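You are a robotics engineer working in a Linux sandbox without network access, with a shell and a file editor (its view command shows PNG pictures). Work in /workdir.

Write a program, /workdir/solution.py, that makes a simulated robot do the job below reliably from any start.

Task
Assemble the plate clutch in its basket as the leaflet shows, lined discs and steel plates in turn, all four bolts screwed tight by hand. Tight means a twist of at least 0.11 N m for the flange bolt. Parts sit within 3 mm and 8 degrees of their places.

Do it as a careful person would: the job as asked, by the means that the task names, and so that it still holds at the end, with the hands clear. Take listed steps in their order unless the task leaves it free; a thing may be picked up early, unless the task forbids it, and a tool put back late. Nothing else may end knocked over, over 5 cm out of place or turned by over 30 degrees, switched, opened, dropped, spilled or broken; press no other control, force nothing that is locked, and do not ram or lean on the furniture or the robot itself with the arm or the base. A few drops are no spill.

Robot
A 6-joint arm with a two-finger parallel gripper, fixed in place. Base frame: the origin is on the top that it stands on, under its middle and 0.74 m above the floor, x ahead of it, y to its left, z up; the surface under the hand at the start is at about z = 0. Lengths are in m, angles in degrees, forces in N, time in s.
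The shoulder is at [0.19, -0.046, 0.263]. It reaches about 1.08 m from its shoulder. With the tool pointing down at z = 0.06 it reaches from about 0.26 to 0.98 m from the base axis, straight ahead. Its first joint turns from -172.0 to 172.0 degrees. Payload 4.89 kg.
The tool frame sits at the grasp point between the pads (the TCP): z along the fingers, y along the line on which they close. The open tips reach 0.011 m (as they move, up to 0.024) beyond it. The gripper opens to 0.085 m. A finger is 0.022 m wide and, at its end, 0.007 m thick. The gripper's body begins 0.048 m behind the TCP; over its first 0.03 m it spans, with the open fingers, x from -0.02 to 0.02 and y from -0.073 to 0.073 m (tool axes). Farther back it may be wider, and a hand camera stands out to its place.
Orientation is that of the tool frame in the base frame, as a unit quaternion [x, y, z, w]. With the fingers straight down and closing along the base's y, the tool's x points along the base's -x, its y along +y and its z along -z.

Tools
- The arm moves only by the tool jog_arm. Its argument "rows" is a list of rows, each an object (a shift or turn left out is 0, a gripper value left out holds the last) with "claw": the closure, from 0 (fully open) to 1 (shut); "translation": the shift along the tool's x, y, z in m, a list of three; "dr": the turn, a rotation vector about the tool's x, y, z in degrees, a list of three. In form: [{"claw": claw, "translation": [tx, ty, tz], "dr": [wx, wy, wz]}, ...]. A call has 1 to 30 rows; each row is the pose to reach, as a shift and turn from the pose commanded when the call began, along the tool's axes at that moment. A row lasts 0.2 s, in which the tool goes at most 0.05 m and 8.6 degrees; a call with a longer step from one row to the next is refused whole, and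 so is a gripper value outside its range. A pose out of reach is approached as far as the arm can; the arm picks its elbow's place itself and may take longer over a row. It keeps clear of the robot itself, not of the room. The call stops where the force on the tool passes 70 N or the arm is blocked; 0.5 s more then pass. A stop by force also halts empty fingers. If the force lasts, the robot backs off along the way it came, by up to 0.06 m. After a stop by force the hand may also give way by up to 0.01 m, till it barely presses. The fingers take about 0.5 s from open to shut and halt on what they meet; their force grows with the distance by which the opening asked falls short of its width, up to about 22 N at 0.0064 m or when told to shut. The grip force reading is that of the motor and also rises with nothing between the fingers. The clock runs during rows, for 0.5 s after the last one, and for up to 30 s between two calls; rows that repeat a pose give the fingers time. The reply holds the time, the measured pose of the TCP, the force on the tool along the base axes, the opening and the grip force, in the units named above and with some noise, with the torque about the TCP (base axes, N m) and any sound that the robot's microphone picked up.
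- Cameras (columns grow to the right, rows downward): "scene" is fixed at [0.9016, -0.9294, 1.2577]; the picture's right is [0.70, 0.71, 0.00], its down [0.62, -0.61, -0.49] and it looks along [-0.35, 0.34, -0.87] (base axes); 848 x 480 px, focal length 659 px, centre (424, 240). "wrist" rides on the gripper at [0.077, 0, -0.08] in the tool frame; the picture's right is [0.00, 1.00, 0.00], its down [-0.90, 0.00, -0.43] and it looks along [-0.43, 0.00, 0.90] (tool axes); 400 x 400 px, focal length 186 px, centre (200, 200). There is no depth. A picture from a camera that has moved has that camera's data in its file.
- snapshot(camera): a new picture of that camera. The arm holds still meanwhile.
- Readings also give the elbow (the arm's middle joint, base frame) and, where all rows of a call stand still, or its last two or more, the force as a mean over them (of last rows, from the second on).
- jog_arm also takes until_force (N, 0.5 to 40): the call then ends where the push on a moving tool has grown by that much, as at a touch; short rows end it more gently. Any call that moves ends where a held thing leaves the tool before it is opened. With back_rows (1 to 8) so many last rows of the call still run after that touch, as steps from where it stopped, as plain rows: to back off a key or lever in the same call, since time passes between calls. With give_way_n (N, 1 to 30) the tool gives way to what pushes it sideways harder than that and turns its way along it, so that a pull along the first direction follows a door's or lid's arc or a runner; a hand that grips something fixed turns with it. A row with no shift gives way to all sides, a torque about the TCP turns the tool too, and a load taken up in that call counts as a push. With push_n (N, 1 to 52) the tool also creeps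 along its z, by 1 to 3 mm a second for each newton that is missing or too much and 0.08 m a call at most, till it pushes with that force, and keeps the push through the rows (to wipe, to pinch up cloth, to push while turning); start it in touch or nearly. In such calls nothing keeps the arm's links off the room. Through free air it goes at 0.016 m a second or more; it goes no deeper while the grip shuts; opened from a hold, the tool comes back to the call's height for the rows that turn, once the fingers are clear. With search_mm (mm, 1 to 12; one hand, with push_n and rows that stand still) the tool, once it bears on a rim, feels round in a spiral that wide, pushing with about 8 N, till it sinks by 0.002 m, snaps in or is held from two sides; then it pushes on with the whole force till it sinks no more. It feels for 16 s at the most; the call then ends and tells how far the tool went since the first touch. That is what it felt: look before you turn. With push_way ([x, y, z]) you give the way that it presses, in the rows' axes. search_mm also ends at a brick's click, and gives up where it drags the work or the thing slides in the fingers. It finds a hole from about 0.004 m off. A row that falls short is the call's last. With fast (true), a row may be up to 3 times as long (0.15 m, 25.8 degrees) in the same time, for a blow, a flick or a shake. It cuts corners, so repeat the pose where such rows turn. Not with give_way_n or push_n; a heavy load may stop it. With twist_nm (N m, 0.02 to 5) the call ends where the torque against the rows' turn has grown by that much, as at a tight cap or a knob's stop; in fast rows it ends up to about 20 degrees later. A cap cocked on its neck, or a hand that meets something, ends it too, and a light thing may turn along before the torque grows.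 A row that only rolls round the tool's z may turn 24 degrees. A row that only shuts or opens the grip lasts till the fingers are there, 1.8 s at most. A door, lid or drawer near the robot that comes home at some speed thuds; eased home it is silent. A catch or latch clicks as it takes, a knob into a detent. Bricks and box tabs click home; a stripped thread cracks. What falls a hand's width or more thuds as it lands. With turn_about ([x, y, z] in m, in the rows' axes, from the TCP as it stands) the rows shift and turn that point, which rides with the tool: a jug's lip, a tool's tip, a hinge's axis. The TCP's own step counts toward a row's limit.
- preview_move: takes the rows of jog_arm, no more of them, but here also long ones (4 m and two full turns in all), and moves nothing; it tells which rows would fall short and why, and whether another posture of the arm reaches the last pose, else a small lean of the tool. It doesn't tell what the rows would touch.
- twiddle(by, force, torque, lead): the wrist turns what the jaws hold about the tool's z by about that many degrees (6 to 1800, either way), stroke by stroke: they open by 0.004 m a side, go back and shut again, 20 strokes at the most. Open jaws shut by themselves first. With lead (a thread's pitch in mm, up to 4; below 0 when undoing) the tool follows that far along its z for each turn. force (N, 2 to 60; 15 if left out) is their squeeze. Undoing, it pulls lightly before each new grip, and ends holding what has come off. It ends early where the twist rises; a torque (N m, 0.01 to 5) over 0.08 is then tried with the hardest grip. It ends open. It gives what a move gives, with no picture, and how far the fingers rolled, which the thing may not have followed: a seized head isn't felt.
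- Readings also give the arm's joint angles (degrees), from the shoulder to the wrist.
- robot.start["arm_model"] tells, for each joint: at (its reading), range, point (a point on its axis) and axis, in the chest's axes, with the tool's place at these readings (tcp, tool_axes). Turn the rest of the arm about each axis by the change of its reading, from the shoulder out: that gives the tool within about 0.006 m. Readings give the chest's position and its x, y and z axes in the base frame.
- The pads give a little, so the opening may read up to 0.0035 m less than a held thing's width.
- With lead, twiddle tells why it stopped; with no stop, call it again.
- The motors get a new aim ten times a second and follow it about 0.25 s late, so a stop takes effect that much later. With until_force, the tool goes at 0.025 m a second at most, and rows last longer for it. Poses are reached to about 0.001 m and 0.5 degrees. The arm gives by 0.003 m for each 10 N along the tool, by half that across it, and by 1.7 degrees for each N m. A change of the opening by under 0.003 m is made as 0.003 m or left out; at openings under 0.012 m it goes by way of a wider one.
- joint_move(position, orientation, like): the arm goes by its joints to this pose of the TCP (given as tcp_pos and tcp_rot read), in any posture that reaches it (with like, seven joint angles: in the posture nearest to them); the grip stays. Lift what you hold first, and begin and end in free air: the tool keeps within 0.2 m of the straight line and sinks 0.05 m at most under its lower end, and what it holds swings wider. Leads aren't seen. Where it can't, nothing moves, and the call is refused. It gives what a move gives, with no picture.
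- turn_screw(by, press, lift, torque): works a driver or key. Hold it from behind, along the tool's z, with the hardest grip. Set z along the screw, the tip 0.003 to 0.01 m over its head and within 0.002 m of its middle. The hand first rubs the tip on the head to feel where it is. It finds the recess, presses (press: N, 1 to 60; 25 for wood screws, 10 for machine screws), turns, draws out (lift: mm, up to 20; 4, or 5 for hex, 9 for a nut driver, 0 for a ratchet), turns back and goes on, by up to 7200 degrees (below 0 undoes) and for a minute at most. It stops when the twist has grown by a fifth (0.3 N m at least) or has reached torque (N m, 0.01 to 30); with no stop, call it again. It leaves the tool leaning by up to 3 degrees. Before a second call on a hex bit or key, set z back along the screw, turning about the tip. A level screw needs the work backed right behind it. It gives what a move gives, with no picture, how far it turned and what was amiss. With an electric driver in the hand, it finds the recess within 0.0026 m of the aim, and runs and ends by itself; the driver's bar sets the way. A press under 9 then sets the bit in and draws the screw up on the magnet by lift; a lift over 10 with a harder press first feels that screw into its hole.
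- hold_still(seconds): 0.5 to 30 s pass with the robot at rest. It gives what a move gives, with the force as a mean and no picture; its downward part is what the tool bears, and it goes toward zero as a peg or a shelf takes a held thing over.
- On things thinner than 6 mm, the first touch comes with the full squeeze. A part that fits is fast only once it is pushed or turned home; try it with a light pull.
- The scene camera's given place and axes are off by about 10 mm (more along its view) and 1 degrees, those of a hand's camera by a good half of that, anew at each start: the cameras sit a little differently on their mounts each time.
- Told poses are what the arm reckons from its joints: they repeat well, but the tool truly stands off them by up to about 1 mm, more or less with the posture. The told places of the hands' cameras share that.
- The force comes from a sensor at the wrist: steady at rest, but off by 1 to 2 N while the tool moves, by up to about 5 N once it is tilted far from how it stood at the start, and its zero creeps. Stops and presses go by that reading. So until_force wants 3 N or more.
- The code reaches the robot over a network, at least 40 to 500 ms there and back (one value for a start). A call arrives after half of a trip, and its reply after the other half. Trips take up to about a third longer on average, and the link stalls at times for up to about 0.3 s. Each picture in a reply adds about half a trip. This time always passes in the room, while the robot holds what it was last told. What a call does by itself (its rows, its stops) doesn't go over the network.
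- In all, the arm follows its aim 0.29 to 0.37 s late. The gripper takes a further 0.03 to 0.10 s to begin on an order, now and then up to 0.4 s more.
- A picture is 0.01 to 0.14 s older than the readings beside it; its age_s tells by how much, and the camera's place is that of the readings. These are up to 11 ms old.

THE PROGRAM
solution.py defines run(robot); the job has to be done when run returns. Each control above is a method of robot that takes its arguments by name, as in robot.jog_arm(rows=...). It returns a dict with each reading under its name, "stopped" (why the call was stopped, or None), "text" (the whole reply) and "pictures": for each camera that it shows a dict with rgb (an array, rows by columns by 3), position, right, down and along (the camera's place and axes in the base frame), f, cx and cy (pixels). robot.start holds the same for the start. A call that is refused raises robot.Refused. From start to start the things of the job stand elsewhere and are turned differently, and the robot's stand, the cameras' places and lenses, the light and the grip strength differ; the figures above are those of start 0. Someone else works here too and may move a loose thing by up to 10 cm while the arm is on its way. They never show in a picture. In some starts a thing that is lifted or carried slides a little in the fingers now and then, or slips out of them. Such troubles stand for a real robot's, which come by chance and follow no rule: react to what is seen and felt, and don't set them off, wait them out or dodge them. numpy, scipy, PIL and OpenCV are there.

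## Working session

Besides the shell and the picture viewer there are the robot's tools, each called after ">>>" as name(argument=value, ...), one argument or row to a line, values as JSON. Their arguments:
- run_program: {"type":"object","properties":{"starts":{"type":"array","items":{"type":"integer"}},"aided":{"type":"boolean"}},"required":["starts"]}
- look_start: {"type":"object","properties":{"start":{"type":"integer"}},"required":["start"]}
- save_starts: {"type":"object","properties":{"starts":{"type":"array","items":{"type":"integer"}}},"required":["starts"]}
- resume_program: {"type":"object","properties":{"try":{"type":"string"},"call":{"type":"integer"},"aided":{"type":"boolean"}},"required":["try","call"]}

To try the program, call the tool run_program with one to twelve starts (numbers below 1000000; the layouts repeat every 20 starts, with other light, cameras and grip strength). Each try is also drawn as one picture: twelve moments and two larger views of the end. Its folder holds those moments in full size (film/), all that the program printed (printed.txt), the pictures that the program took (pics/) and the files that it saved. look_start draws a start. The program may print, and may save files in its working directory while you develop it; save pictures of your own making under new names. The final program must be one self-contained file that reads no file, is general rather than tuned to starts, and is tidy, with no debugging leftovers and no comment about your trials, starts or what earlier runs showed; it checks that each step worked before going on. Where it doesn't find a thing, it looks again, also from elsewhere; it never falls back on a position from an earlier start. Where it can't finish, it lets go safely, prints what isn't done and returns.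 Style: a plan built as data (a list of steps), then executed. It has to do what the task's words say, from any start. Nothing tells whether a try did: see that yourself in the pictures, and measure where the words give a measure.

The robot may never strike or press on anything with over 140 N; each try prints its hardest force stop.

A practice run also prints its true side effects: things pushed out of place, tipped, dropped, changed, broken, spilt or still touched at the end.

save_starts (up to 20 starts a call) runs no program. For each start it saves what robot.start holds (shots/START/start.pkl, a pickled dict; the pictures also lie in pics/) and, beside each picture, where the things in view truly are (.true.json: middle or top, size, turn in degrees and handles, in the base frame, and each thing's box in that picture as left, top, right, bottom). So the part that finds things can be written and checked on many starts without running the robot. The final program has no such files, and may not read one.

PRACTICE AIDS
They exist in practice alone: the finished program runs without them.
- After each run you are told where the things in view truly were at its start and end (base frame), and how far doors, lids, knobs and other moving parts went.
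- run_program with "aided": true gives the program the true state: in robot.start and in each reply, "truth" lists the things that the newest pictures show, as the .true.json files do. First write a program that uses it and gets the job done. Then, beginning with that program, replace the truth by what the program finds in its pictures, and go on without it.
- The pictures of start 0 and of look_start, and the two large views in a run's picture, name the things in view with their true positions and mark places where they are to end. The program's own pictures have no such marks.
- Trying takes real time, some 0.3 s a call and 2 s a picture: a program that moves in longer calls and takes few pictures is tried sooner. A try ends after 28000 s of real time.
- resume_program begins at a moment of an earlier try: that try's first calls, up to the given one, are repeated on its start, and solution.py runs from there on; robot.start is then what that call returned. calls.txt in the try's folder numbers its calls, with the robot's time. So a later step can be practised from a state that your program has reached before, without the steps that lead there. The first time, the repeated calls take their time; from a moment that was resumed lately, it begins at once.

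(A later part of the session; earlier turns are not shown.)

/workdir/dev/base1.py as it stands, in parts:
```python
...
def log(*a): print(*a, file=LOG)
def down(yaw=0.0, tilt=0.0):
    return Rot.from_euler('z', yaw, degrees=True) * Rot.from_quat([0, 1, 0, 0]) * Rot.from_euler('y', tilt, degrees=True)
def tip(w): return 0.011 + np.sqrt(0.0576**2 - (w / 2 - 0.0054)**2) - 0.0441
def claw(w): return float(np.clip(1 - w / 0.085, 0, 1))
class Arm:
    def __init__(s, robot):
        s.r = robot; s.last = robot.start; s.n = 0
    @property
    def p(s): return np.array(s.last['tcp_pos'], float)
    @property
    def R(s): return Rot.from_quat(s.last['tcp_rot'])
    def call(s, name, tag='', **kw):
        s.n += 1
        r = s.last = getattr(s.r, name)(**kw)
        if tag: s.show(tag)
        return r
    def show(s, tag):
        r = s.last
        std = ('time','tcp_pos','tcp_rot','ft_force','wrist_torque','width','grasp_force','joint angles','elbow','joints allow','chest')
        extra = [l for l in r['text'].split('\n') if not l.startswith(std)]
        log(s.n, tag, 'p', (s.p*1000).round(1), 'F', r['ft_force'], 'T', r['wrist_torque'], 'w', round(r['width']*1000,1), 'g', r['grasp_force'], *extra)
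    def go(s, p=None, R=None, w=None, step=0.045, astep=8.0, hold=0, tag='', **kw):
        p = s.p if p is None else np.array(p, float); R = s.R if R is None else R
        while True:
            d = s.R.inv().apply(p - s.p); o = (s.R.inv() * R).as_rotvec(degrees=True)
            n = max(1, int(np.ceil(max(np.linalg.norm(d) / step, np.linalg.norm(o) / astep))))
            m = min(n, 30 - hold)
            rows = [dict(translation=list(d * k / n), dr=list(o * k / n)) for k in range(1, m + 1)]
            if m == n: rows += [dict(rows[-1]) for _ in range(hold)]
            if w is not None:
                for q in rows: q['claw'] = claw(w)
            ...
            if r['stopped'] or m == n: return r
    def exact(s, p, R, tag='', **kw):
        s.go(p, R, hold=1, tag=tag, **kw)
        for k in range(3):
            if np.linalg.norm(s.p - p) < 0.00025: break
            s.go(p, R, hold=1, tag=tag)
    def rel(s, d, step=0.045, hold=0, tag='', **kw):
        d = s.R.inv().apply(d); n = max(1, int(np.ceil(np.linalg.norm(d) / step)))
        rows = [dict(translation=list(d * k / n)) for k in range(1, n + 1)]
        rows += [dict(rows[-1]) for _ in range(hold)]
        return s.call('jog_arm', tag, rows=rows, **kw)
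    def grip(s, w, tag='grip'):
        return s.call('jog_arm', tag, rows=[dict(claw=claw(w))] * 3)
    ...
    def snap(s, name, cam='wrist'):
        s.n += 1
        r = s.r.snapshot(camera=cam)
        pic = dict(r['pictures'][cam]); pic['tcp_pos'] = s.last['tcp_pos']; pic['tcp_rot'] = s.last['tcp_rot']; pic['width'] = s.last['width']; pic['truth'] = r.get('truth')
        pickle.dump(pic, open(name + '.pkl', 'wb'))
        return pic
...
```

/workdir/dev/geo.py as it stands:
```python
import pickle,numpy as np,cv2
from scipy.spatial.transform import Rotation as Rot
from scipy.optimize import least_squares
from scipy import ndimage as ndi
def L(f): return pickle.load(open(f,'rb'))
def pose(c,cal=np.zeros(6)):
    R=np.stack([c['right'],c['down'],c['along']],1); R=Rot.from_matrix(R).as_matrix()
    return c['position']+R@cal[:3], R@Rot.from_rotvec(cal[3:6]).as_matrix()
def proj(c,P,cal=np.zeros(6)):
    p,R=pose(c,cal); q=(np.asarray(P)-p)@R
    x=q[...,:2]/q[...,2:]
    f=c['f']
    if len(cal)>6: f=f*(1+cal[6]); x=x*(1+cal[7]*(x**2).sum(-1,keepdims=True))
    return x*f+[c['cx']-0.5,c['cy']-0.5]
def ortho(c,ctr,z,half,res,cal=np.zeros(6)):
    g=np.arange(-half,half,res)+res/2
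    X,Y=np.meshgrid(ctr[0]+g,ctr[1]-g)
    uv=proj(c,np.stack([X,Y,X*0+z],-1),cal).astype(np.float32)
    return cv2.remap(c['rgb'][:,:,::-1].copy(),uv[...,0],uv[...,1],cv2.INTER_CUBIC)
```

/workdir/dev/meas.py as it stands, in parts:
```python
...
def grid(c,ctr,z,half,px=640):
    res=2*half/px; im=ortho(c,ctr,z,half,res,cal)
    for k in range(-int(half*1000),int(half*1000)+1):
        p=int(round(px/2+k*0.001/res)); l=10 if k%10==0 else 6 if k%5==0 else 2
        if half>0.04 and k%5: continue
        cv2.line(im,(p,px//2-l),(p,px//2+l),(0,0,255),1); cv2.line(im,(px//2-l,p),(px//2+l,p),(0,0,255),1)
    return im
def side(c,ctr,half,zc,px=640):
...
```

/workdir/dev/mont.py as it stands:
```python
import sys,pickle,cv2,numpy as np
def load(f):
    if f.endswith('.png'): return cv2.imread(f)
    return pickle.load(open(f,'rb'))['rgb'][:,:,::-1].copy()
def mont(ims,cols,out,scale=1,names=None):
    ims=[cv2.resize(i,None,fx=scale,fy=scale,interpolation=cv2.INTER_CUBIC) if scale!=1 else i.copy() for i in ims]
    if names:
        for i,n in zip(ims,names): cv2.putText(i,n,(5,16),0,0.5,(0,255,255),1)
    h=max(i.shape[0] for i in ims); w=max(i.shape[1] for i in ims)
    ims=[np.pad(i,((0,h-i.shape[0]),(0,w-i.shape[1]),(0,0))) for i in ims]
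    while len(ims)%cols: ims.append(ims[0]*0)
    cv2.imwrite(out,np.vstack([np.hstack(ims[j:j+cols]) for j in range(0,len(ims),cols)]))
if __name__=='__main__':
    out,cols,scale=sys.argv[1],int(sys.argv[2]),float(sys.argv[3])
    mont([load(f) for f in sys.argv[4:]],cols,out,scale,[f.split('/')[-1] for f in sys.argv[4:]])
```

View /workdir/v/a.png

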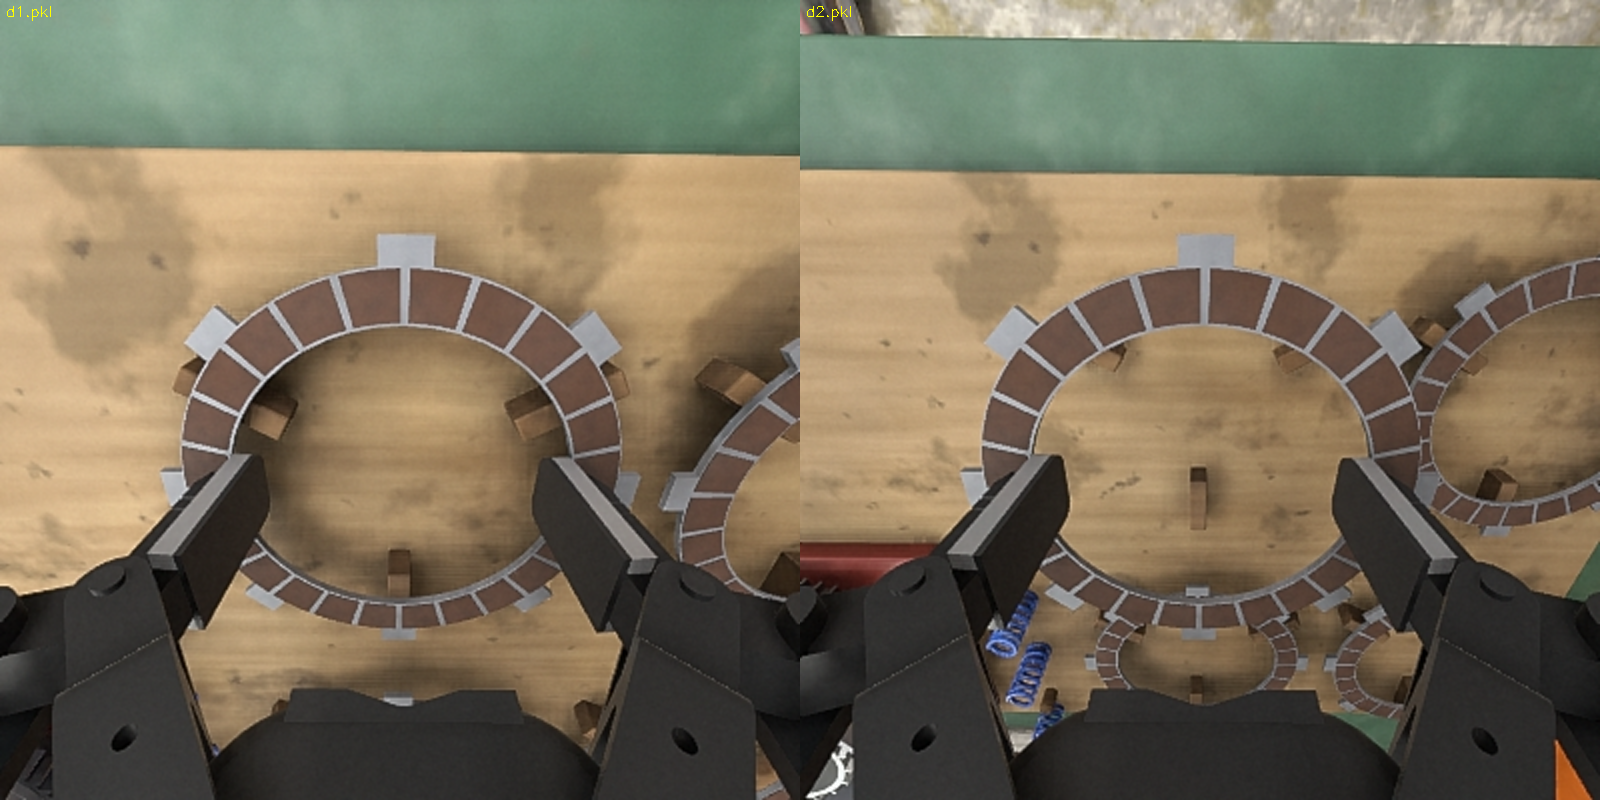

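```bash
cd /workdir; cat > dev/m2.py <<'EOF'
import sys; sys.path.insert(0,'dev')
from meas import *
A='runs/003_start0/';B='runs/004_start0/'
c=(0.5075,-0.01)
mont([grid(L(A+'cover0.pkl'),c,0.033,0.065),side(L(B+'cover_s.pkl'),c,0.065,0.03),grid(L(A+'bolt1.pkl'),(0.466,-0.286),0.02,0.02),
 grid(L(A+'bolt0.pkl'),(0.396,-0.255),0.039,0.015),grid(L(A+'bolt0.pkl'),(0.444,-0.255),0.027,0.02),grid(L(A+'washer0.pkl'),(0.547,-0.33),0.022,0.025)],3,'v/a.png')
EOF
python3 dev/m2.py
```

```text
(no output)
```

View /workdir/v/a.png

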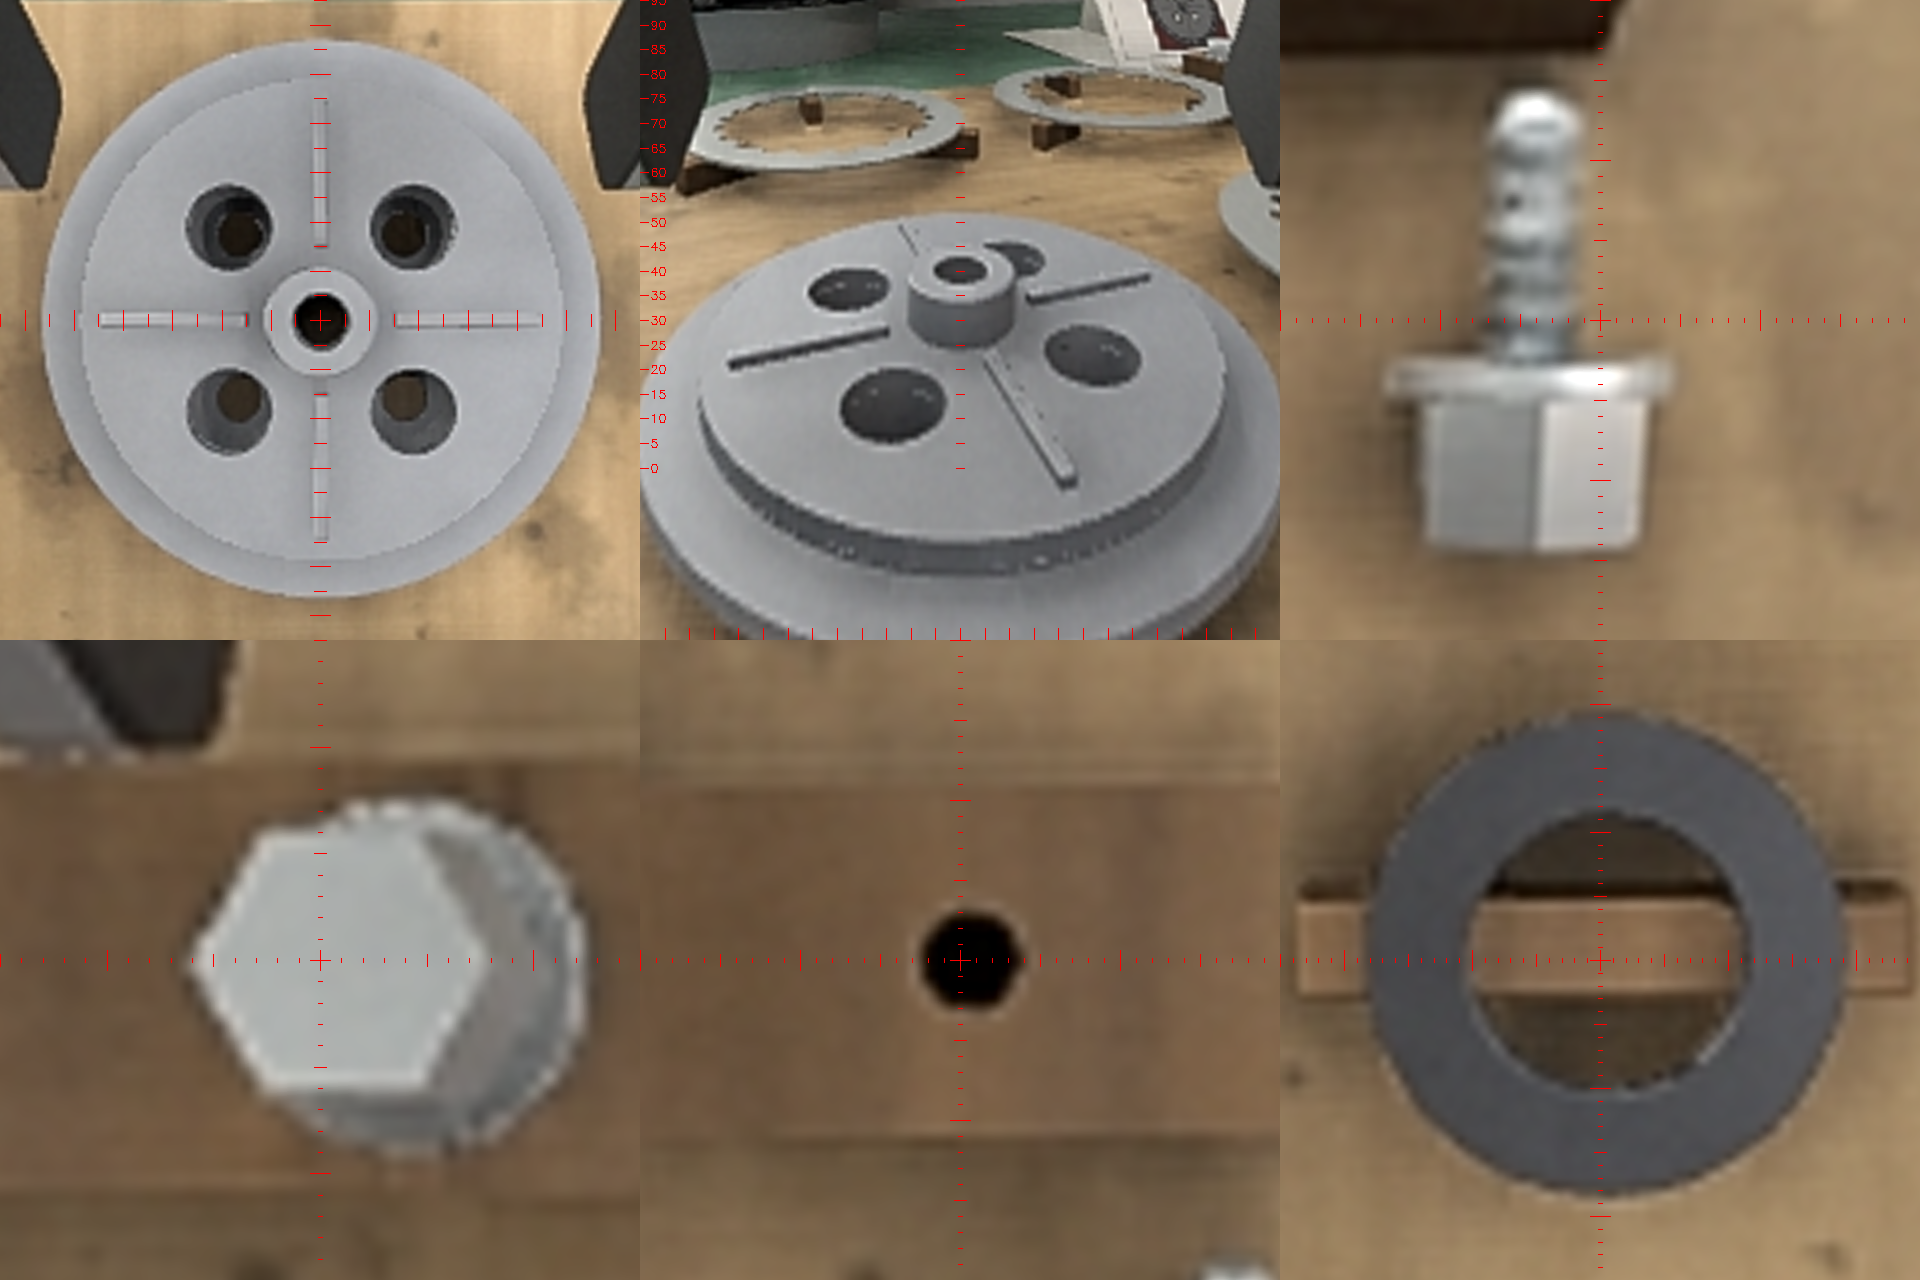

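```bash
cd /workdir; python3 - <<'EOF'
s=open('dev/base1.py').read()
i=s.index('class Arm'); j=s.index('    def show')
s=s[:i]+'''class Arm:
    def __init__(s, robot):
        s.r = robot; s.last = robot.start; s.n = 0
        s.p = s.mp; s.R = s.mR
    @property
    def mp(s): return np.array(s.last['tcp_pos'], float)
    @property
    def mR(s): return Rot.from_quat(s.last['tcp_rot'])
    def call(s, name, tag='', **kw):
        s.n += 1
        r = s.last = getattr(s.r, name)(**kw)
        if name == 'jog_arm' and not r['stopped'] and 'push_n' not in kw and 'give_way_n' not in kw:
            q = kw['rows'][-1]
            s.p = s.p + s.R.apply(q.get('translation', [0,0,0])); s.R = s.R * Rot.from_rotvec(q.get('dr', [0,0,0]), degrees=True)
            s.p = s.p + 0.25 * (s.mp - s.p); s.R = s.R * Rot.from_rotvec(0.25 * (s.R.inv() * s.mR).as_rotvec())
        else: s.p = s.mp; s.R = s.mR
        if tag: s.show(tag)
        return r
'''+s[j:]
s=s.replace("(s.p*1000).round(1), 'F', r['ft_force'], 'T', r['wrist_torque'],","(s.mp*1000).round(1), 'F', r['ft_force'],").replace("*extra)","*[e[:110] for e in extra])")
i=s.index('    def exact'); j=s.index('    def rel')
s=s[:i]+s[j:]
open('dev/base1.py','w').write(s)
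EOF
cat dev/base1.py > solution.py; cat >> solution.py <<'EOF'
def run(robot):
    a = Arm(robot); R0 = down(-179.9)
    def ring(name, D, disc):
        w0, w1, z0, w2 = (0.066, 0.085, 0.033, 0.074) if disc else (0.058, 0.078, 0.0355, 0.064)
        a.go([*D, 0.12], R0, w=w0)
        a.go([*D, z0], R0)
        a.grip(w1, name)
        a.go([*D, 0.105], R0, step=0.025)
        a.go([*B, 0.105], R0, hold=2, tag='over')
        if name in 'd0 p0': a.snap(name + 'a')
        a.go([*B, 0.076 + tip(w1)], R0, step=0.004, until_force=4, tag='down')
        dz = tip(w2) - tip(w1)
        a.call('jog_arm', 'release', rows=[dict(translation=[0, 0, -dz * k / 3], claw=claw(w1 + (w2 - w1) * k / 3)) for k in (1, 2, 3, 3)])
        a.go([*B, 0.12], R0); a.snap(name + 'b')
    ring('d0', [0.5075, -0.5763], 1)
    ring('p0', [0.5075, -0.154], 0)
    ring('d1', [0.3375, -0.5763], 1)
    ring('p1', [0.3375, -0.154], 0)
    ring('d2', [0.5075, -0.7203], 1)
    ring('p2', [0.5075 - 0.17, -0.010], 0)
    ring('d3', [0.3375, -0.7203], 1)
    P = [0.5915, -0.274]
    a.go([*P, 0.12], R0, w=0.026)
    a.go([*P, 0.034 + tip(0.01)], R0); a.snap('u0')
    a.grip(0.0, 'pushpiece')
    a.go([*P, 0.125], R0)
    a.go([*B, 0.125], R0, hold=2); a.snap('u1')
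    a.go([*B, 0.095], R0, step=0.003, until_force=4, tag='down'); a.snap('u2')
    a.grip(0.018)
    a.go([*B, 0.13], R0); a.snap('u3')
    C = [0.5075, -0.010]
    a.go([*C, 0.13], R0, w=0.036)
    a.go([*C, 0.07], R0)
    a.go([*C, 0.05], R0, step=0.003, until_force=4, tag='cover touch')
    a.rel([0, 0, 0.002])
    a.grip(0.0, 'cover')
    a.go([*C, 0.145], R0, step=0.03)
    a.go([*B, 0.145], R0, hold=2, tag='over'); a.snap('c1')
    a.go([*B, 0.095], R0, step=0.003, until_force=5, tag='down'); a.snap('c2')
    a.grip(0.032)
    a.go([*B, 0.14], R0); a.snap('c3')
EOF
```

```text
(no output)
```

>>> resume_program(
  try="005_start0",
  call=72,
  aided=true,
)

```text
start 0: the program ran to its end; ended at 199 s after 90 calls; force stops 0; side effects: none; picture: runs/007_start0/film.png
truly, at the start (base frame, m): centre washer middle [0.547, -0.33, 0.021], turned 90.0 degrees; splined centre middle [0.517, -0.435, 0.032], turned 90.0 degrees; lined disc middle [0.337, -0.576, 0.026], turned 90.0 degrees; toothed steel plate middle [0.337, -0.154, 0.025], turned 90.0 degrees; lined disc middle [0.337, -0.72, 0.026], turned 90.0 degrees; toothed steel plate middle [0.337, -0.01, 0.025], turned 90.0 degrees; lined disc middle [0.507, -0.576, 0.026], turned 90.0 degrees; toothed steel plate middle [0.507, -0.154, 0.025], turned 90.0 degrees; lined disc middle [0.507, -0.72, 0.026], turned 90.0 degrees; push piece middle [0.591, -0.274, 0.03], turned -41.0 degrees; spring cover middle [0.507, -0.01, 0.027], turned 90.0 degrees; blue spring middle [0.424, -0.475, 0.027], turned 90.0 degrees; blue spring middle [0.376, -0.475, 0.027], turned 90.0 degrees; blue spring middle [0.328, -0.475, 0.027], turned 90.0 degrees; blue spring middle [0.262,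 -0.474, 0.027], turned -6.0 degrees; flange bolt middle [0.466, -0.286, 0.022], turned -96.0 degrees
truly, at the end (base frame, m): splined centre middle [0.347, -0.365, 0.068], turned 90.0 degrees; lined disc middle [0.348, -0.365, 0.058], turned 90.0 degrees; toothed steel plate middle [0.338, -0.153, 0.025], turned 90.0 degrees; lined disc middle [0.338, -0.728, 0.026], turned 90.0 degrees; toothed steel plate middle [0.337, -0.01, 0.025], turned 90.0 degrees; lined disc middle [0.347, -0.365, 0.061], turned 90.0 degrees; spring cover middle [0.349, -0.365, 0.102], turned 90.0 degrees; blue spring middle [0.424, -0.475, 0.027], turned 90.0 degrees; blue spring middle [0.376, -0.475, 0.027], turned 90.0 degrees; blue spring middle [0.328, -0.475, 0.027], turned 90.0 degrees; blue spring middle [0.262, -0.474, 0.027], turned -6.0 degrees; flange bolt middle [0.46, -0.287, 0.022], turned -152.0 degrees; flange bolt middle [0.396, -0.255, 0.026], turned 90.0 degrees; flange bolt middle [0.348, -0.255, 0.026], turned 90.0 degrees; flange bolt middle [0.3, -0.255, 0.026], turned 90.0 degrees; basket on its holder middle [0.347, -0.365, 0.046], turned 90.0 degrees
```

```bash
cd /workdir; R=$(ls -d runs/*|tail -1); cat $R/log.txt; python3 dev/mont.py v/a.png 4 1.2 $R/d0a.pkl $R/d0b.pkl $R/p0a.pkl $R/p0b.pkl $R/d1b.pkl $R/p1b.pkl $R/d2b.pkl $R/p2b.pkl $R/d3b.pkl $R/u?.pkl $R/c?.pkl
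```

```text
3 d0 p [ 508.3 -576.1   34.1] F [0.3, 0.7, 0.9] w 86.0 g 0.0 mean force: [0.45, 0.73, 0.59]
5 over p [ 347.8 -364.8  105.3] F [0.4, 0.1, -0.1] w 85.7 g 0.1 mean force: [-0.33, 0.73, -0.06]
7 down p [ 347.2 -365.9   87.1] F [0.2, 0.5, -0.1] w 85.1 g 0.0
8 release p [ 347.4 -365.6   91.4] F [0.3, 0.4, -0.5] w 74.0 g 0.0
13 p0 p [ 506.9 -153.5   35. ] F [-0.1, 0.4, 0.7] w 78.8 g 0.1 mean force: [-0.04, 0.34, 0.71]
15 over p [ 347.3 -365.1  104.5] F [0.1, 0.9, -0.8] w 78.8 g 0.0 mean force: [-0.26, 0.02, -0.66]
17 down p [ 347.4 -365.2   88.9] F [0.4, 0.8, -0.2] w 78.8 g 0.0
18 release p [ 347.2 -365.1   93.5] F [0.2, 0.6, 0.0] w 64.1 g 0.2
23 d1 p [ 337.8 -576.1   32.3] F [0.5, 0.7, -0.1] w 86.8 g 0.1 mean force: [0.54, 0.68, -0.23]
25 over p [ 347.8 -364.9  105. ] F [0.3, 0.6, -0.3] w 86.8 g 0.1 mean force: [0.21, 1.24, -0.36]
26 down p [ 347.8 -365.2   86.9] F [0.4, 0.2, -0.3] w 86.8 g 0.0
27 release p [ 347.6 -365.    90.9] F [0.0, 0.3, -0.1] w 73.3 g 0.0
32 p1 p [ 337.6 -154.4   36.6] F [0.5, -0.6, 3.5] w 79.6 g 0.0 mean force: [0.5, 0.0, 2.16]
34 over p [ 348.1 -365.2  104.2] F [0.4, 0.8, 0.0] w 78.5 g 0.1 mean force: [0.66, 0.11, -0.05]
35 down p [ 348.2 -365.    89.2] F [0.2, 1.1, 0.1] w 78.5 g 0.1
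36 release p [ 348.3 -364.9   93.6] F [0.1, 1.1, 0.2] w 64.4 g 0.0
41 d2 p [ 507.5 -720.1   32.4] F [-0.2, 0.9, 0.4] w 87.1 g 0.0 mean force: [-0.16, 0.87, 0.34]
43 over p [ 348.3 -365.   105.4] F [0.3, 0.6, 0.2] w 87.1 g 0.0 mean force: [-0.12, 1.25, -0.38]
44 down p [ 348.4 -364.9   87.3] F [0.6, 0.8, -0.4] w 87.1 g 0.1
45 release p [ 348.3 -364.5   91.7] F [0.1, 0.6, -0.3] w 74.0 g 0.1
50 p2 p [338.1  -9.8  53.1] F [0.7, 0.8, 0.1] w 77.9 g 0.0 mean force: [0.65, 0.92, 0.2]
52 over p [ 346.8 -365.7  112. ] F [0.3, 0.6, 0.2] w 77.9 g 0.0 mean force: [0.46, 0.03, 0.11]
53 down p [ 346.7 -365.5   94.5] F [0.3, 0.6, 0.4] w 77.9 g 0.0
54 release p [ 346.8 -365.4   99.3] F [0.1, 0.7, -0.2] w 64.1 g 0.0
59 d3 p [ 336.8 -720.2   35.3] F [0.0, 0.8, 1.3] w 86.0 g 0.1 mean force: [-0.11, 0.84, 0.83]
61 over p [ 347.3 -365.1  103.9] F [0.1, 0.8, -0.3] w 84.8 g 0.1 mean force: [0.07, 1.34, -0.23]
62 down p [ 347.6 -365.2   86.6] F [0.1, 0.7, 0.3] w 84.8 g 0.0
63 release p [ 347.4 -365.4   90. ] F [0.4, 0.6, -0.3] w 74.0 g 0.1
69 pushpiece p [ 591.6 -273.6   58.6] F [0.3, 1.0, 0.3] w 10.1 g 21.2 mean force: [0.43, 0.93, 0.16]
73 down p [ 347.4 -365.8  113.5] F [0.4, 0.7, 0.6] w 10.1 g 22.4 stopped in row 6: the force on the tool changed by as much as was asked; the commanded pose now lies on the ro
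75 grip p [ 347.4 -365.8  113.5] F [0.4, 0.6, 0.0] w 18.0 g 0.1 mean force: [0.33, 0.77, 0.29]
80 cover touch p [507.4 -10.4  54. ] F [0.4, 1.0, 1.0] w 36.0 g 0.1 stopped in row 7: the force on the tool changed by as much as was asked; the commanded pose now lies on the ro
82 cover p [507.   -9.7  56. ] F [0.4, 1.0, -0.3] w 22.0 g 22.0 mean force: [0.38, 0.88, -0.04]
84 over p [ 348.6 -365.2  145.3] F [0.7, 1.2, -1.5] w 22.0 g 22.1 mean force: [0.18, 0.46, -1.49]
86 down p [ 348.5 -365.3  132. ] F [0.4, 0.7, 0.6] w 22.0 g 22.0 stopped in row 7: the force on the tool changed by as much as was asked; the commanded pose now lies on the ro
88 grip p [ 348.5 -365.3  131.9] F [0.6, 0.6, 0.5] w 32.4 g 0.0 mean force: [0.52, 0.76, 0.39]
```

View /workdir/v/a.png

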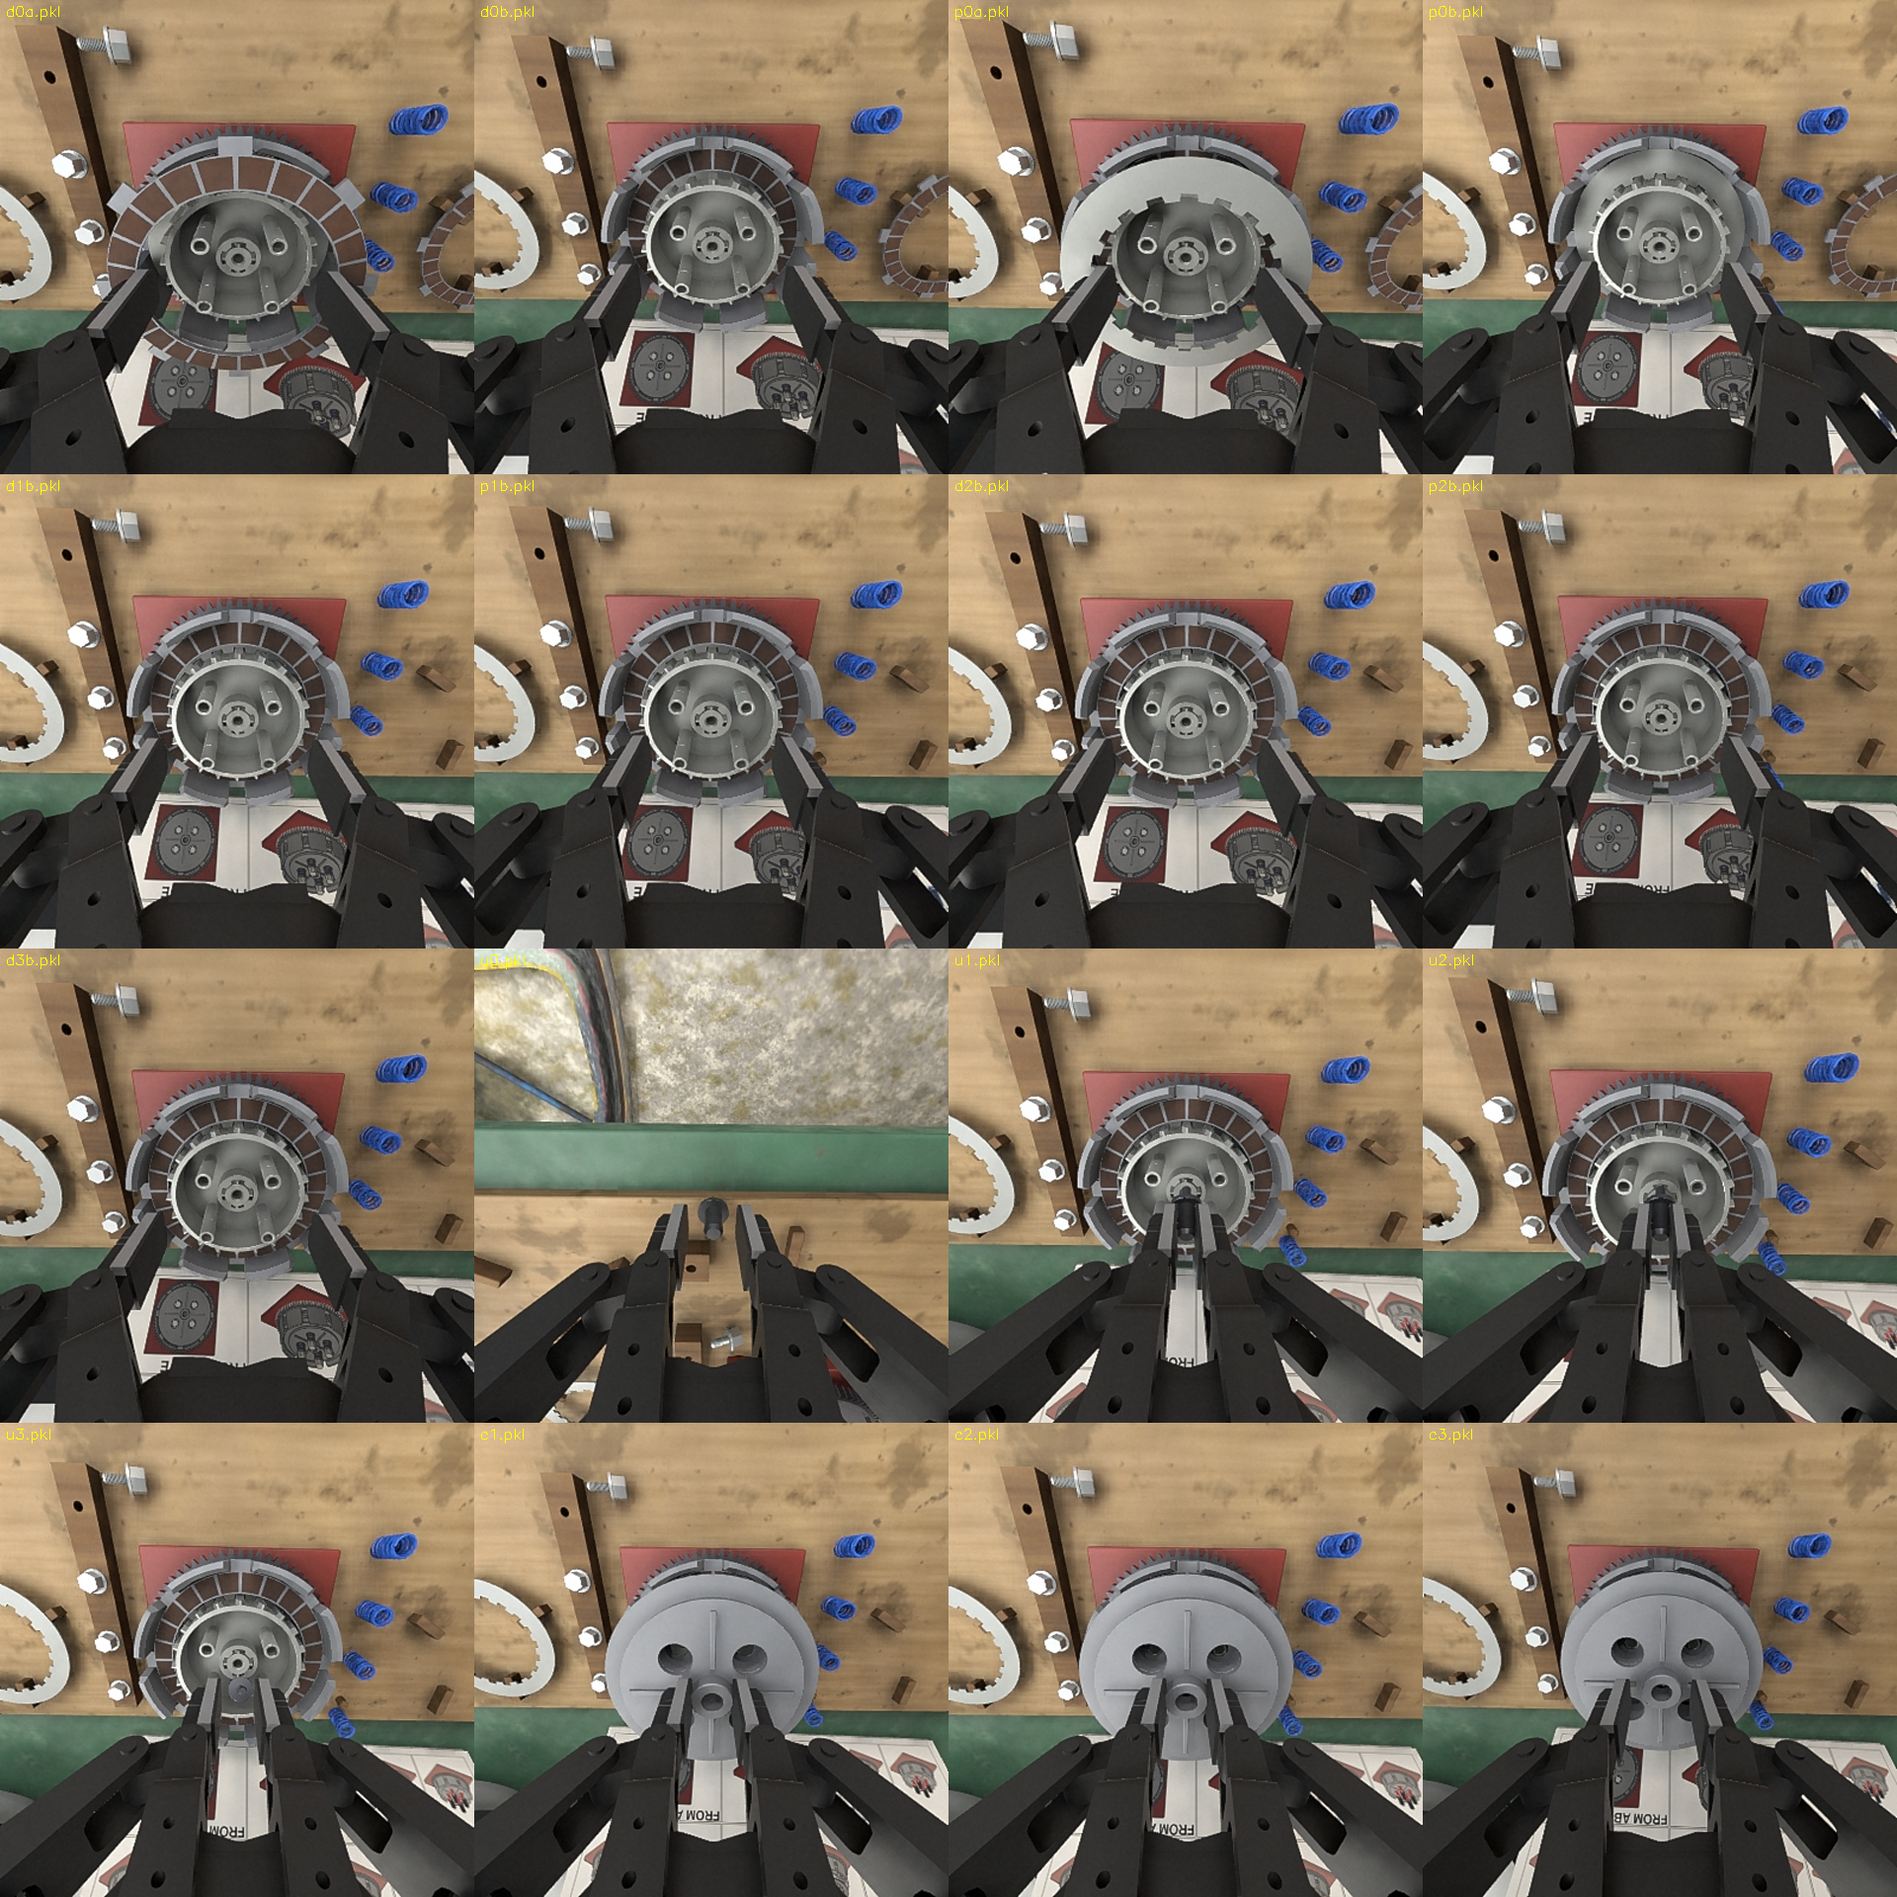

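```bash
cd /workdir; cat dev/base1.py > solution.py; cat >> solution.py <<'EOF'
def run(robot):
    a = Arm(robot); R0 = down(-179.9)
    T = robot.start['truth']
    W = np.array([t for t in T if t['name'] == 'centre washer'][0]['centre'][:2])
    B = W + [-0.2, -0.035]
    a.go([a.p[0], a.p[1], 0.36])
    a.go([B[0] + 0.03, B[1], 0.33], down(-30))
    a.go([*B, 0.11], down(0)); a.snap('c0')
    a.go([*B, 0.11], down(-90)); a.snap('c1')
    a.go([*B, 0.11], R0); a.snap('c2')
    a.go([B[0] + 0.03, B[1] - 0.09, 0.17], R0); a.snap('c3')
    a.go([B[0] + 0.03, B[1] + 0.09, 0.17], R0); a.snap('c4')
    a.go([B[0] + 0.03, B[1] + 0.27, 0.2], R0); a.snap('o0')
    P = B + [-0.01, 0.355]
    a.go([P[0] + 0.02, P[1], 0.12], R0, tag='near'); log(a.last['joint angles']); a.snap('plate')
    for dx, yaw, tilt in ((0, -180, 0), (0, -90, 0), (0, 0, 0), (0, 90, 0), (0.052, -90, 0), (0.052, -180, 0), (0, -180, 10), (0, -180, -10), (0.052, -180, 10), (0.052, -180, -10)):
        d = a.R.inv().apply(np.array([P[0] + dx, P[1], 0.034]) - a.p); o = (a.R.inv() * down(yaw + 0.1, tilt)).as_rotvec(degrees=True)
        r = robot.preview_move(rows=[dict(translation=[0,0,0], dr=list(o)), dict(translation=list(d), dr=list(o))])
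        log(P, dx, yaw, tilt, r['text'].replace('\n', ' | ')[:400])
    a.go([B[0] + 0.03, B[1] - 0.28, 0.2], R0); a.snap('o1'); a.snap('scene', 'scene')
    seen = set()
    for t in T:
        n = t['name'].split()[-1]
        if n in seen or n == 'plate': continue
        seen.add(n); c = t['centre']
        a.go([c[0], c[1], 0.115], R0, w={'spring': 0.03, 'bolt': 0.03, 'piece': 0.03, 'disc': 0.066}.get(n, 0.05))
        a.go([c[0], c[1], 0.085 if n in ('centre', 'spring', 'piece') else 0.07], R0); a.snap(n); a.go([c[0], c[1], 0.115], R0)
EOF
```

```text
(no output)
```

>>> run_program(
  starts=[14,6,10,16],
  aided=true,
)

```text
start 14: the program ran to its end; ended at 56 s after 57 calls; force stops 0; side effects: none; picture: runs/008_start14/film.png
truly, at the start (base frame, m): centre washer middle [0.447, -0.38, 0.021], turned 90.0 degrees; splined centre middle [0.417, -0.485, 0.032], turned 90.0 degrees; lined disc middle [0.237, -0.626, 0.026], turned 90.0 degrees; toothed steel plate middle [0.237, -0.204, 0.025], turned 90.0 degrees; lined disc middle [0.237, -0.77, 0.026], turned 90.0 degrees; toothed steel plate middle [0.237, -0.06, 0.025], turned 90.0 degrees; lined disc middle [0.407, -0.626, 0.026], turned 90.0 degrees; toothed steel plate middle [0.407, -0.204, 0.025], turned 90.0 degrees; lined disc middle [0.407, -0.77, 0.026], turned 90.0 degrees; push piece middle [0.447, -0.31, 0.032], turned 90.0 degrees; spring cover middle [0.407, -0.06, 0.027], turned 90.0 degrees; blue spring middle [0.324, -0.525, 0.027], turned 90.0 degrees; blue spring middle [0.397, -0.33, 0.027], turned -45.0 degrees; blue spring middle [0.255, -0.522, 0.027], turned 105.0 degrees; blue spring middle [0.375, -0.394, 0.027], turned -110.0 degrees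; flange bolt middle [0.344, -0.305, 0.026], turned 90.0 degrees
truly, at the end (base frame, m): centre washer middle [0.447, -0.38, 0.021], turned 90.0 degrees; splined centre middle [0.417, -0.485, 0.032], turned 90.0 degrees; lined disc middle [0.237, -0.626, 0.026], turned 90.0 degrees; toothed steel plate middle [0.237, -0.204, 0.025], turned 90.0 degrees; lined disc middle [0.237, -0.77, 0.026], turned 90.0 degrees; toothed steel plate middle [0.237, -0.06, 0.025], turned 90.0 degrees; lined disc middle [0.407, -0.626, 0.026], turned 90.0 degrees; toothed steel plate middle [0.407, -0.204, 0.025], turned 90.0 degrees; lined disc middle [0.407, -0.77, 0.026], turned 90.0 degrees; push piece middle [0.447, -0.31, 0.032], turned 90.0 degrees; spring cover middle [0.407, -0.06, 0.027], turned 90.0 degrees; blue spring middle [0.324, -0.525, 0.027], turned 90.0 degrees; blue spring middle [0.397, -0.33, 0.027], turned -45.0 degrees; blue spring middle [0.255, -0.522, 0.027], turned 105.0 degrees; blue spring middle [0.375, -0.394, 0.027], turned -110.0 degrees; flange bolt middle [0.344, -0.305, 0.026], turned 90.0 degrees

start 6: the program ran to its end; ended at 66 s after 57 calls; force stops 0; side effects: none; picture: runs/008_start6/film.png
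truly, at the start (base frame, m): centre washer middle [0.497, -0.38, 0.021], turned 90.0 degrees; splined centre middle [0.467, -0.485, 0.032], turned 90.0 degrees; lined disc middle [0.287, -0.626, 0.026], turned 90.0 degrees; toothed steel plate middle [0.287, -0.204, 0.025], turned 90.0 degrees; lined disc middle [0.287, -0.77, 0.026], turned 90.0 degrees; toothed steel plate middle [0.287, -0.06, 0.025], turned 90.0 degrees; lined disc middle [0.457, -0.626, 0.026], turned 90.0 degrees; toothed steel plate middle [0.457, -0.204, 0.025], turned 90.0 degrees; lined disc middle [0.457, -0.77, 0.026], turned 90.0 degrees; push piece middle [0.44, -0.332, 0.03], turned 60.0 degrees; spring cover middle [0.521, 0.005, 0.027], turned 91.0 degrees; blue spring middle [0.374, -0.525, 0.027], turned 90.0 degrees; blue spring middle [0.322, -0.538, 0.027], turned -71.0 degrees; blue spring middle [0.278, -0.525, 0.027], turned 90.0 degrees; blue spring middle [0.23, -0.525, 0.027], turned 90.0 degrees; flange bolt middle [0.439, -0.395, 0.022], turned -118.0 degrees
truly, at the end (base frame, m): centre washer middle [0.497, -0.38, 0.021], turned 90.0 degrees; splined centre middle [0.467, -0.485, 0.032], turned 90.0 degrees; lined disc middle [0.287, -0.626, 0.026], turned 90.0 degrees; toothed steel plate middle [0.287, -0.204, 0.025], turned 90.0 degrees; lined disc middle [0.287, -0.77, 0.026], turned 90.0 degrees; toothed steel plate middle [0.287, -0.06, 0.025], turned 90.0 degrees; lined disc middle [0.457, -0.626, 0.026], turned 90.0 degrees; toothed steel plate middle [0.457, -0.204, 0.025], turned 90.0 degrees; lined disc middle [0.457, -0.77, 0.026], turned 90.0 degrees; push piece middle [0.44, -0.332, 0.03], turned 60.0 degrees; spring cover middle [0.521,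 0.005, 0.027], turned 91.0 degrees; blue spring middle [0.374, -0.525, 0.027], turned 90.0 degrees; blue spring middle [0.322, -0.538, 0.027], turned -71.0 degrees; blue spring middle [0.278, -0.525, 0.027], turned 90.0 degrees; blue spring middle [0.23, -0.525, 0.027], turned 90.0 degrees; flange bolt middle [0.439, -0.395, 0.022], turned -118.0 degrees

start 10: the program ran to its end; ended at 50 s after 57 calls; force stops 0; side effects: none; picture: runs/008_start10/film.png
truly, at the start (base frame, m): centre washer middle [0.497, -0.38, 0.021], turned 90.0 degrees; splined centre middle [0.467, -0.485, 0.032], turned 90.0 degrees; lined disc middle [0.287, -0.626, 0.026], turned 90.0 degrees; toothed steel plate middle [0.287, -0.204, 0.025], turned 90.0 degrees; lined disc middle [0.287, -0.77, 0.026], turned 90.0 degrees; toothed steel plate middle [0.287, -0.06, 0.025], turned 90.0 degrees; lined disc middle [0.457, -0.626, 0.026], turned 90.0 degrees; toothed steel plate middle [0.457, -0.204, 0.025], turned 90.0 degrees; lined disc middle [0.457, -0.77, 0.026], turned 90.0 degrees; push piece middle [0.443, -0.332, 0.03], turned -21.0 degrees; spring cover middle [0.457, -0.06, 0.027], turned 90.0 degrees; blue spring middle [0.427, -0.391, 0.027], turned 122.0 degrees; blue spring middle [0.566, -0.397, 0.008], turned -89.0 degrees; blue spring middle [0.297, -0.535, 0.027], turned -133.0 degrees; blue spring middle [0.355, -0.518, 0.027], turned 142.0 degrees; flange bolt middle [0.394, -0.305, 0.026], turned 90.0 degrees
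truly, at the end (base frame, m): centre washer middle [0.497, -0.38, 0.021], turned 90.0 degrees; splined centre middle [0.467, -0.485, 0.032], turned 90.0 degrees; lined disc middle [0.287, -0.626, 0.026], turned 90.0 degrees; toothed steel plate middle [0.287, -0.204, 0.025], turned 90.0 degrees; lined disc middle [0.287, -0.77, 0.026], turned 90.0 degrees; toothed steel plate middle [0.287, -0.06, 0.025], turned 90.0 degrees; lined disc middle [0.457, -0.626, 0.026], turned 90.0 degrees; toothed steel plate middle [0.457, -0.204, 0.025], turned 90.0 degrees; lined disc middle [0.457, -0.77, 0.026], turned 90.0 degrees; push piece middle [0.443, -0.332, 0.03], turned -21.0 degrees; spring cover middle [0.427, -0.06, 0.027], turned 90.0 degrees; blue spring middle [0.427, -0.391, 0.027], turned 122.0 degrees; blue spring middle [0.566, -0.397, 0.008], turned -89.0 degrees; blue spring middle [0.297, -0.535, 0.027], turned -133.0 degrees; blue spring middle [0.355, -0.518, 0.027], turned 142.0 degrees; flange bolt middle [0.394, -0.305, 0.026], turned 90.0 degrees

start 16: the program ran to its end; ended at 58 s after 57 calls; force stops 0; side effects: none; picture: runs/008_start16/film.png
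truly, at the start (base frame, m): centre washer middle [0.547, -0.33, 0.021], turned 90.0 degrees; splined centre middle [0.517, -0.435, 0.032], turned 90.0 degrees; lined disc middle [0.337, -0.576, 0.026], turned 90.0 degrees; toothed steel plate middle [0.337, -0.154, 0.025], turned 90.0 degrees; lined disc middle [0.337, -0.72, 0.026], turned 90.0 degrees; toothed steel plate middle [0.337, -0.01, 0.025], turned 90.0 degrees; lined disc middle [0.507, -0.576, 0.026], turned 90.0 degrees; toothed steel plate middle [0.507, -0.154, 0.025], turned 90.0 degrees; lined disc middle [0.507, -0.72, 0.026], turned 90.0 degrees; push piece middle [0.535, -0.286, 0.03], turned -165.0 degrees; spring cover middle [0.507, -0.01, 0.027], turned 90.0 degrees; blue spring middle [0.395, -0.481, 0.027], turned -102.0 degrees; blue spring middle [0.485, -0.343, 0.027], turned 171.0 degrees; blue spring middle [0.447, -0.346, 0.027], turned 165.0 degrees; blue spring middle [0.28, -0.475, 0.027], turned 90.0 degrees; flange bolt middle [0.495, -0.306, 0.022], turned -44.0 degrees
truly, at the end (base frame, m): centre washer middle [0.547, -0.33, 0.021], turned 90.0 degrees; splined centre middle [0.517, -0.435, 0.032], turned 90.0 degrees; lined disc middle [0.337, -0.576, 0.026], turned 90.0 degrees; toothed steel plate middle [0.337, -0.154, 0.025], turned 90.0 degrees; lined disc middle [0.337, -0.72, 0.026], turned 90.0 degrees; toothed steel plate middle [0.337, -0.01, 0.025], turned 90.0 degrees; lined disc middle [0.507, -0.576, 0.026], turned 90.0 degrees; toothed steel plate middle [0.507, -0.154, 0.025], turned 90.0 degrees; lined disc middle [0.507, -0.72, 0.026], turned 90.0 degrees; push piece middle [0.535, -0.286, 0.03], turned -165.0 degrees; spring cover middle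 [0.507, -0.01, 0.027], turned 90.0 degrees; blue spring middle [0.395, -0.481, 0.027], turned -102.0 degrees; blue spring middle [0.485, -0.343, 0.027], turned 171.0 degrees; blue spring middle [0.447, -0.346, 0.027], turned 165.0 degrees; blue spring middle [0.28, -0.475, 0.027], turned 90.0 degrees; flange bolt middle [0.495, -0.306, 0.022], turned -44.0 degrees
```

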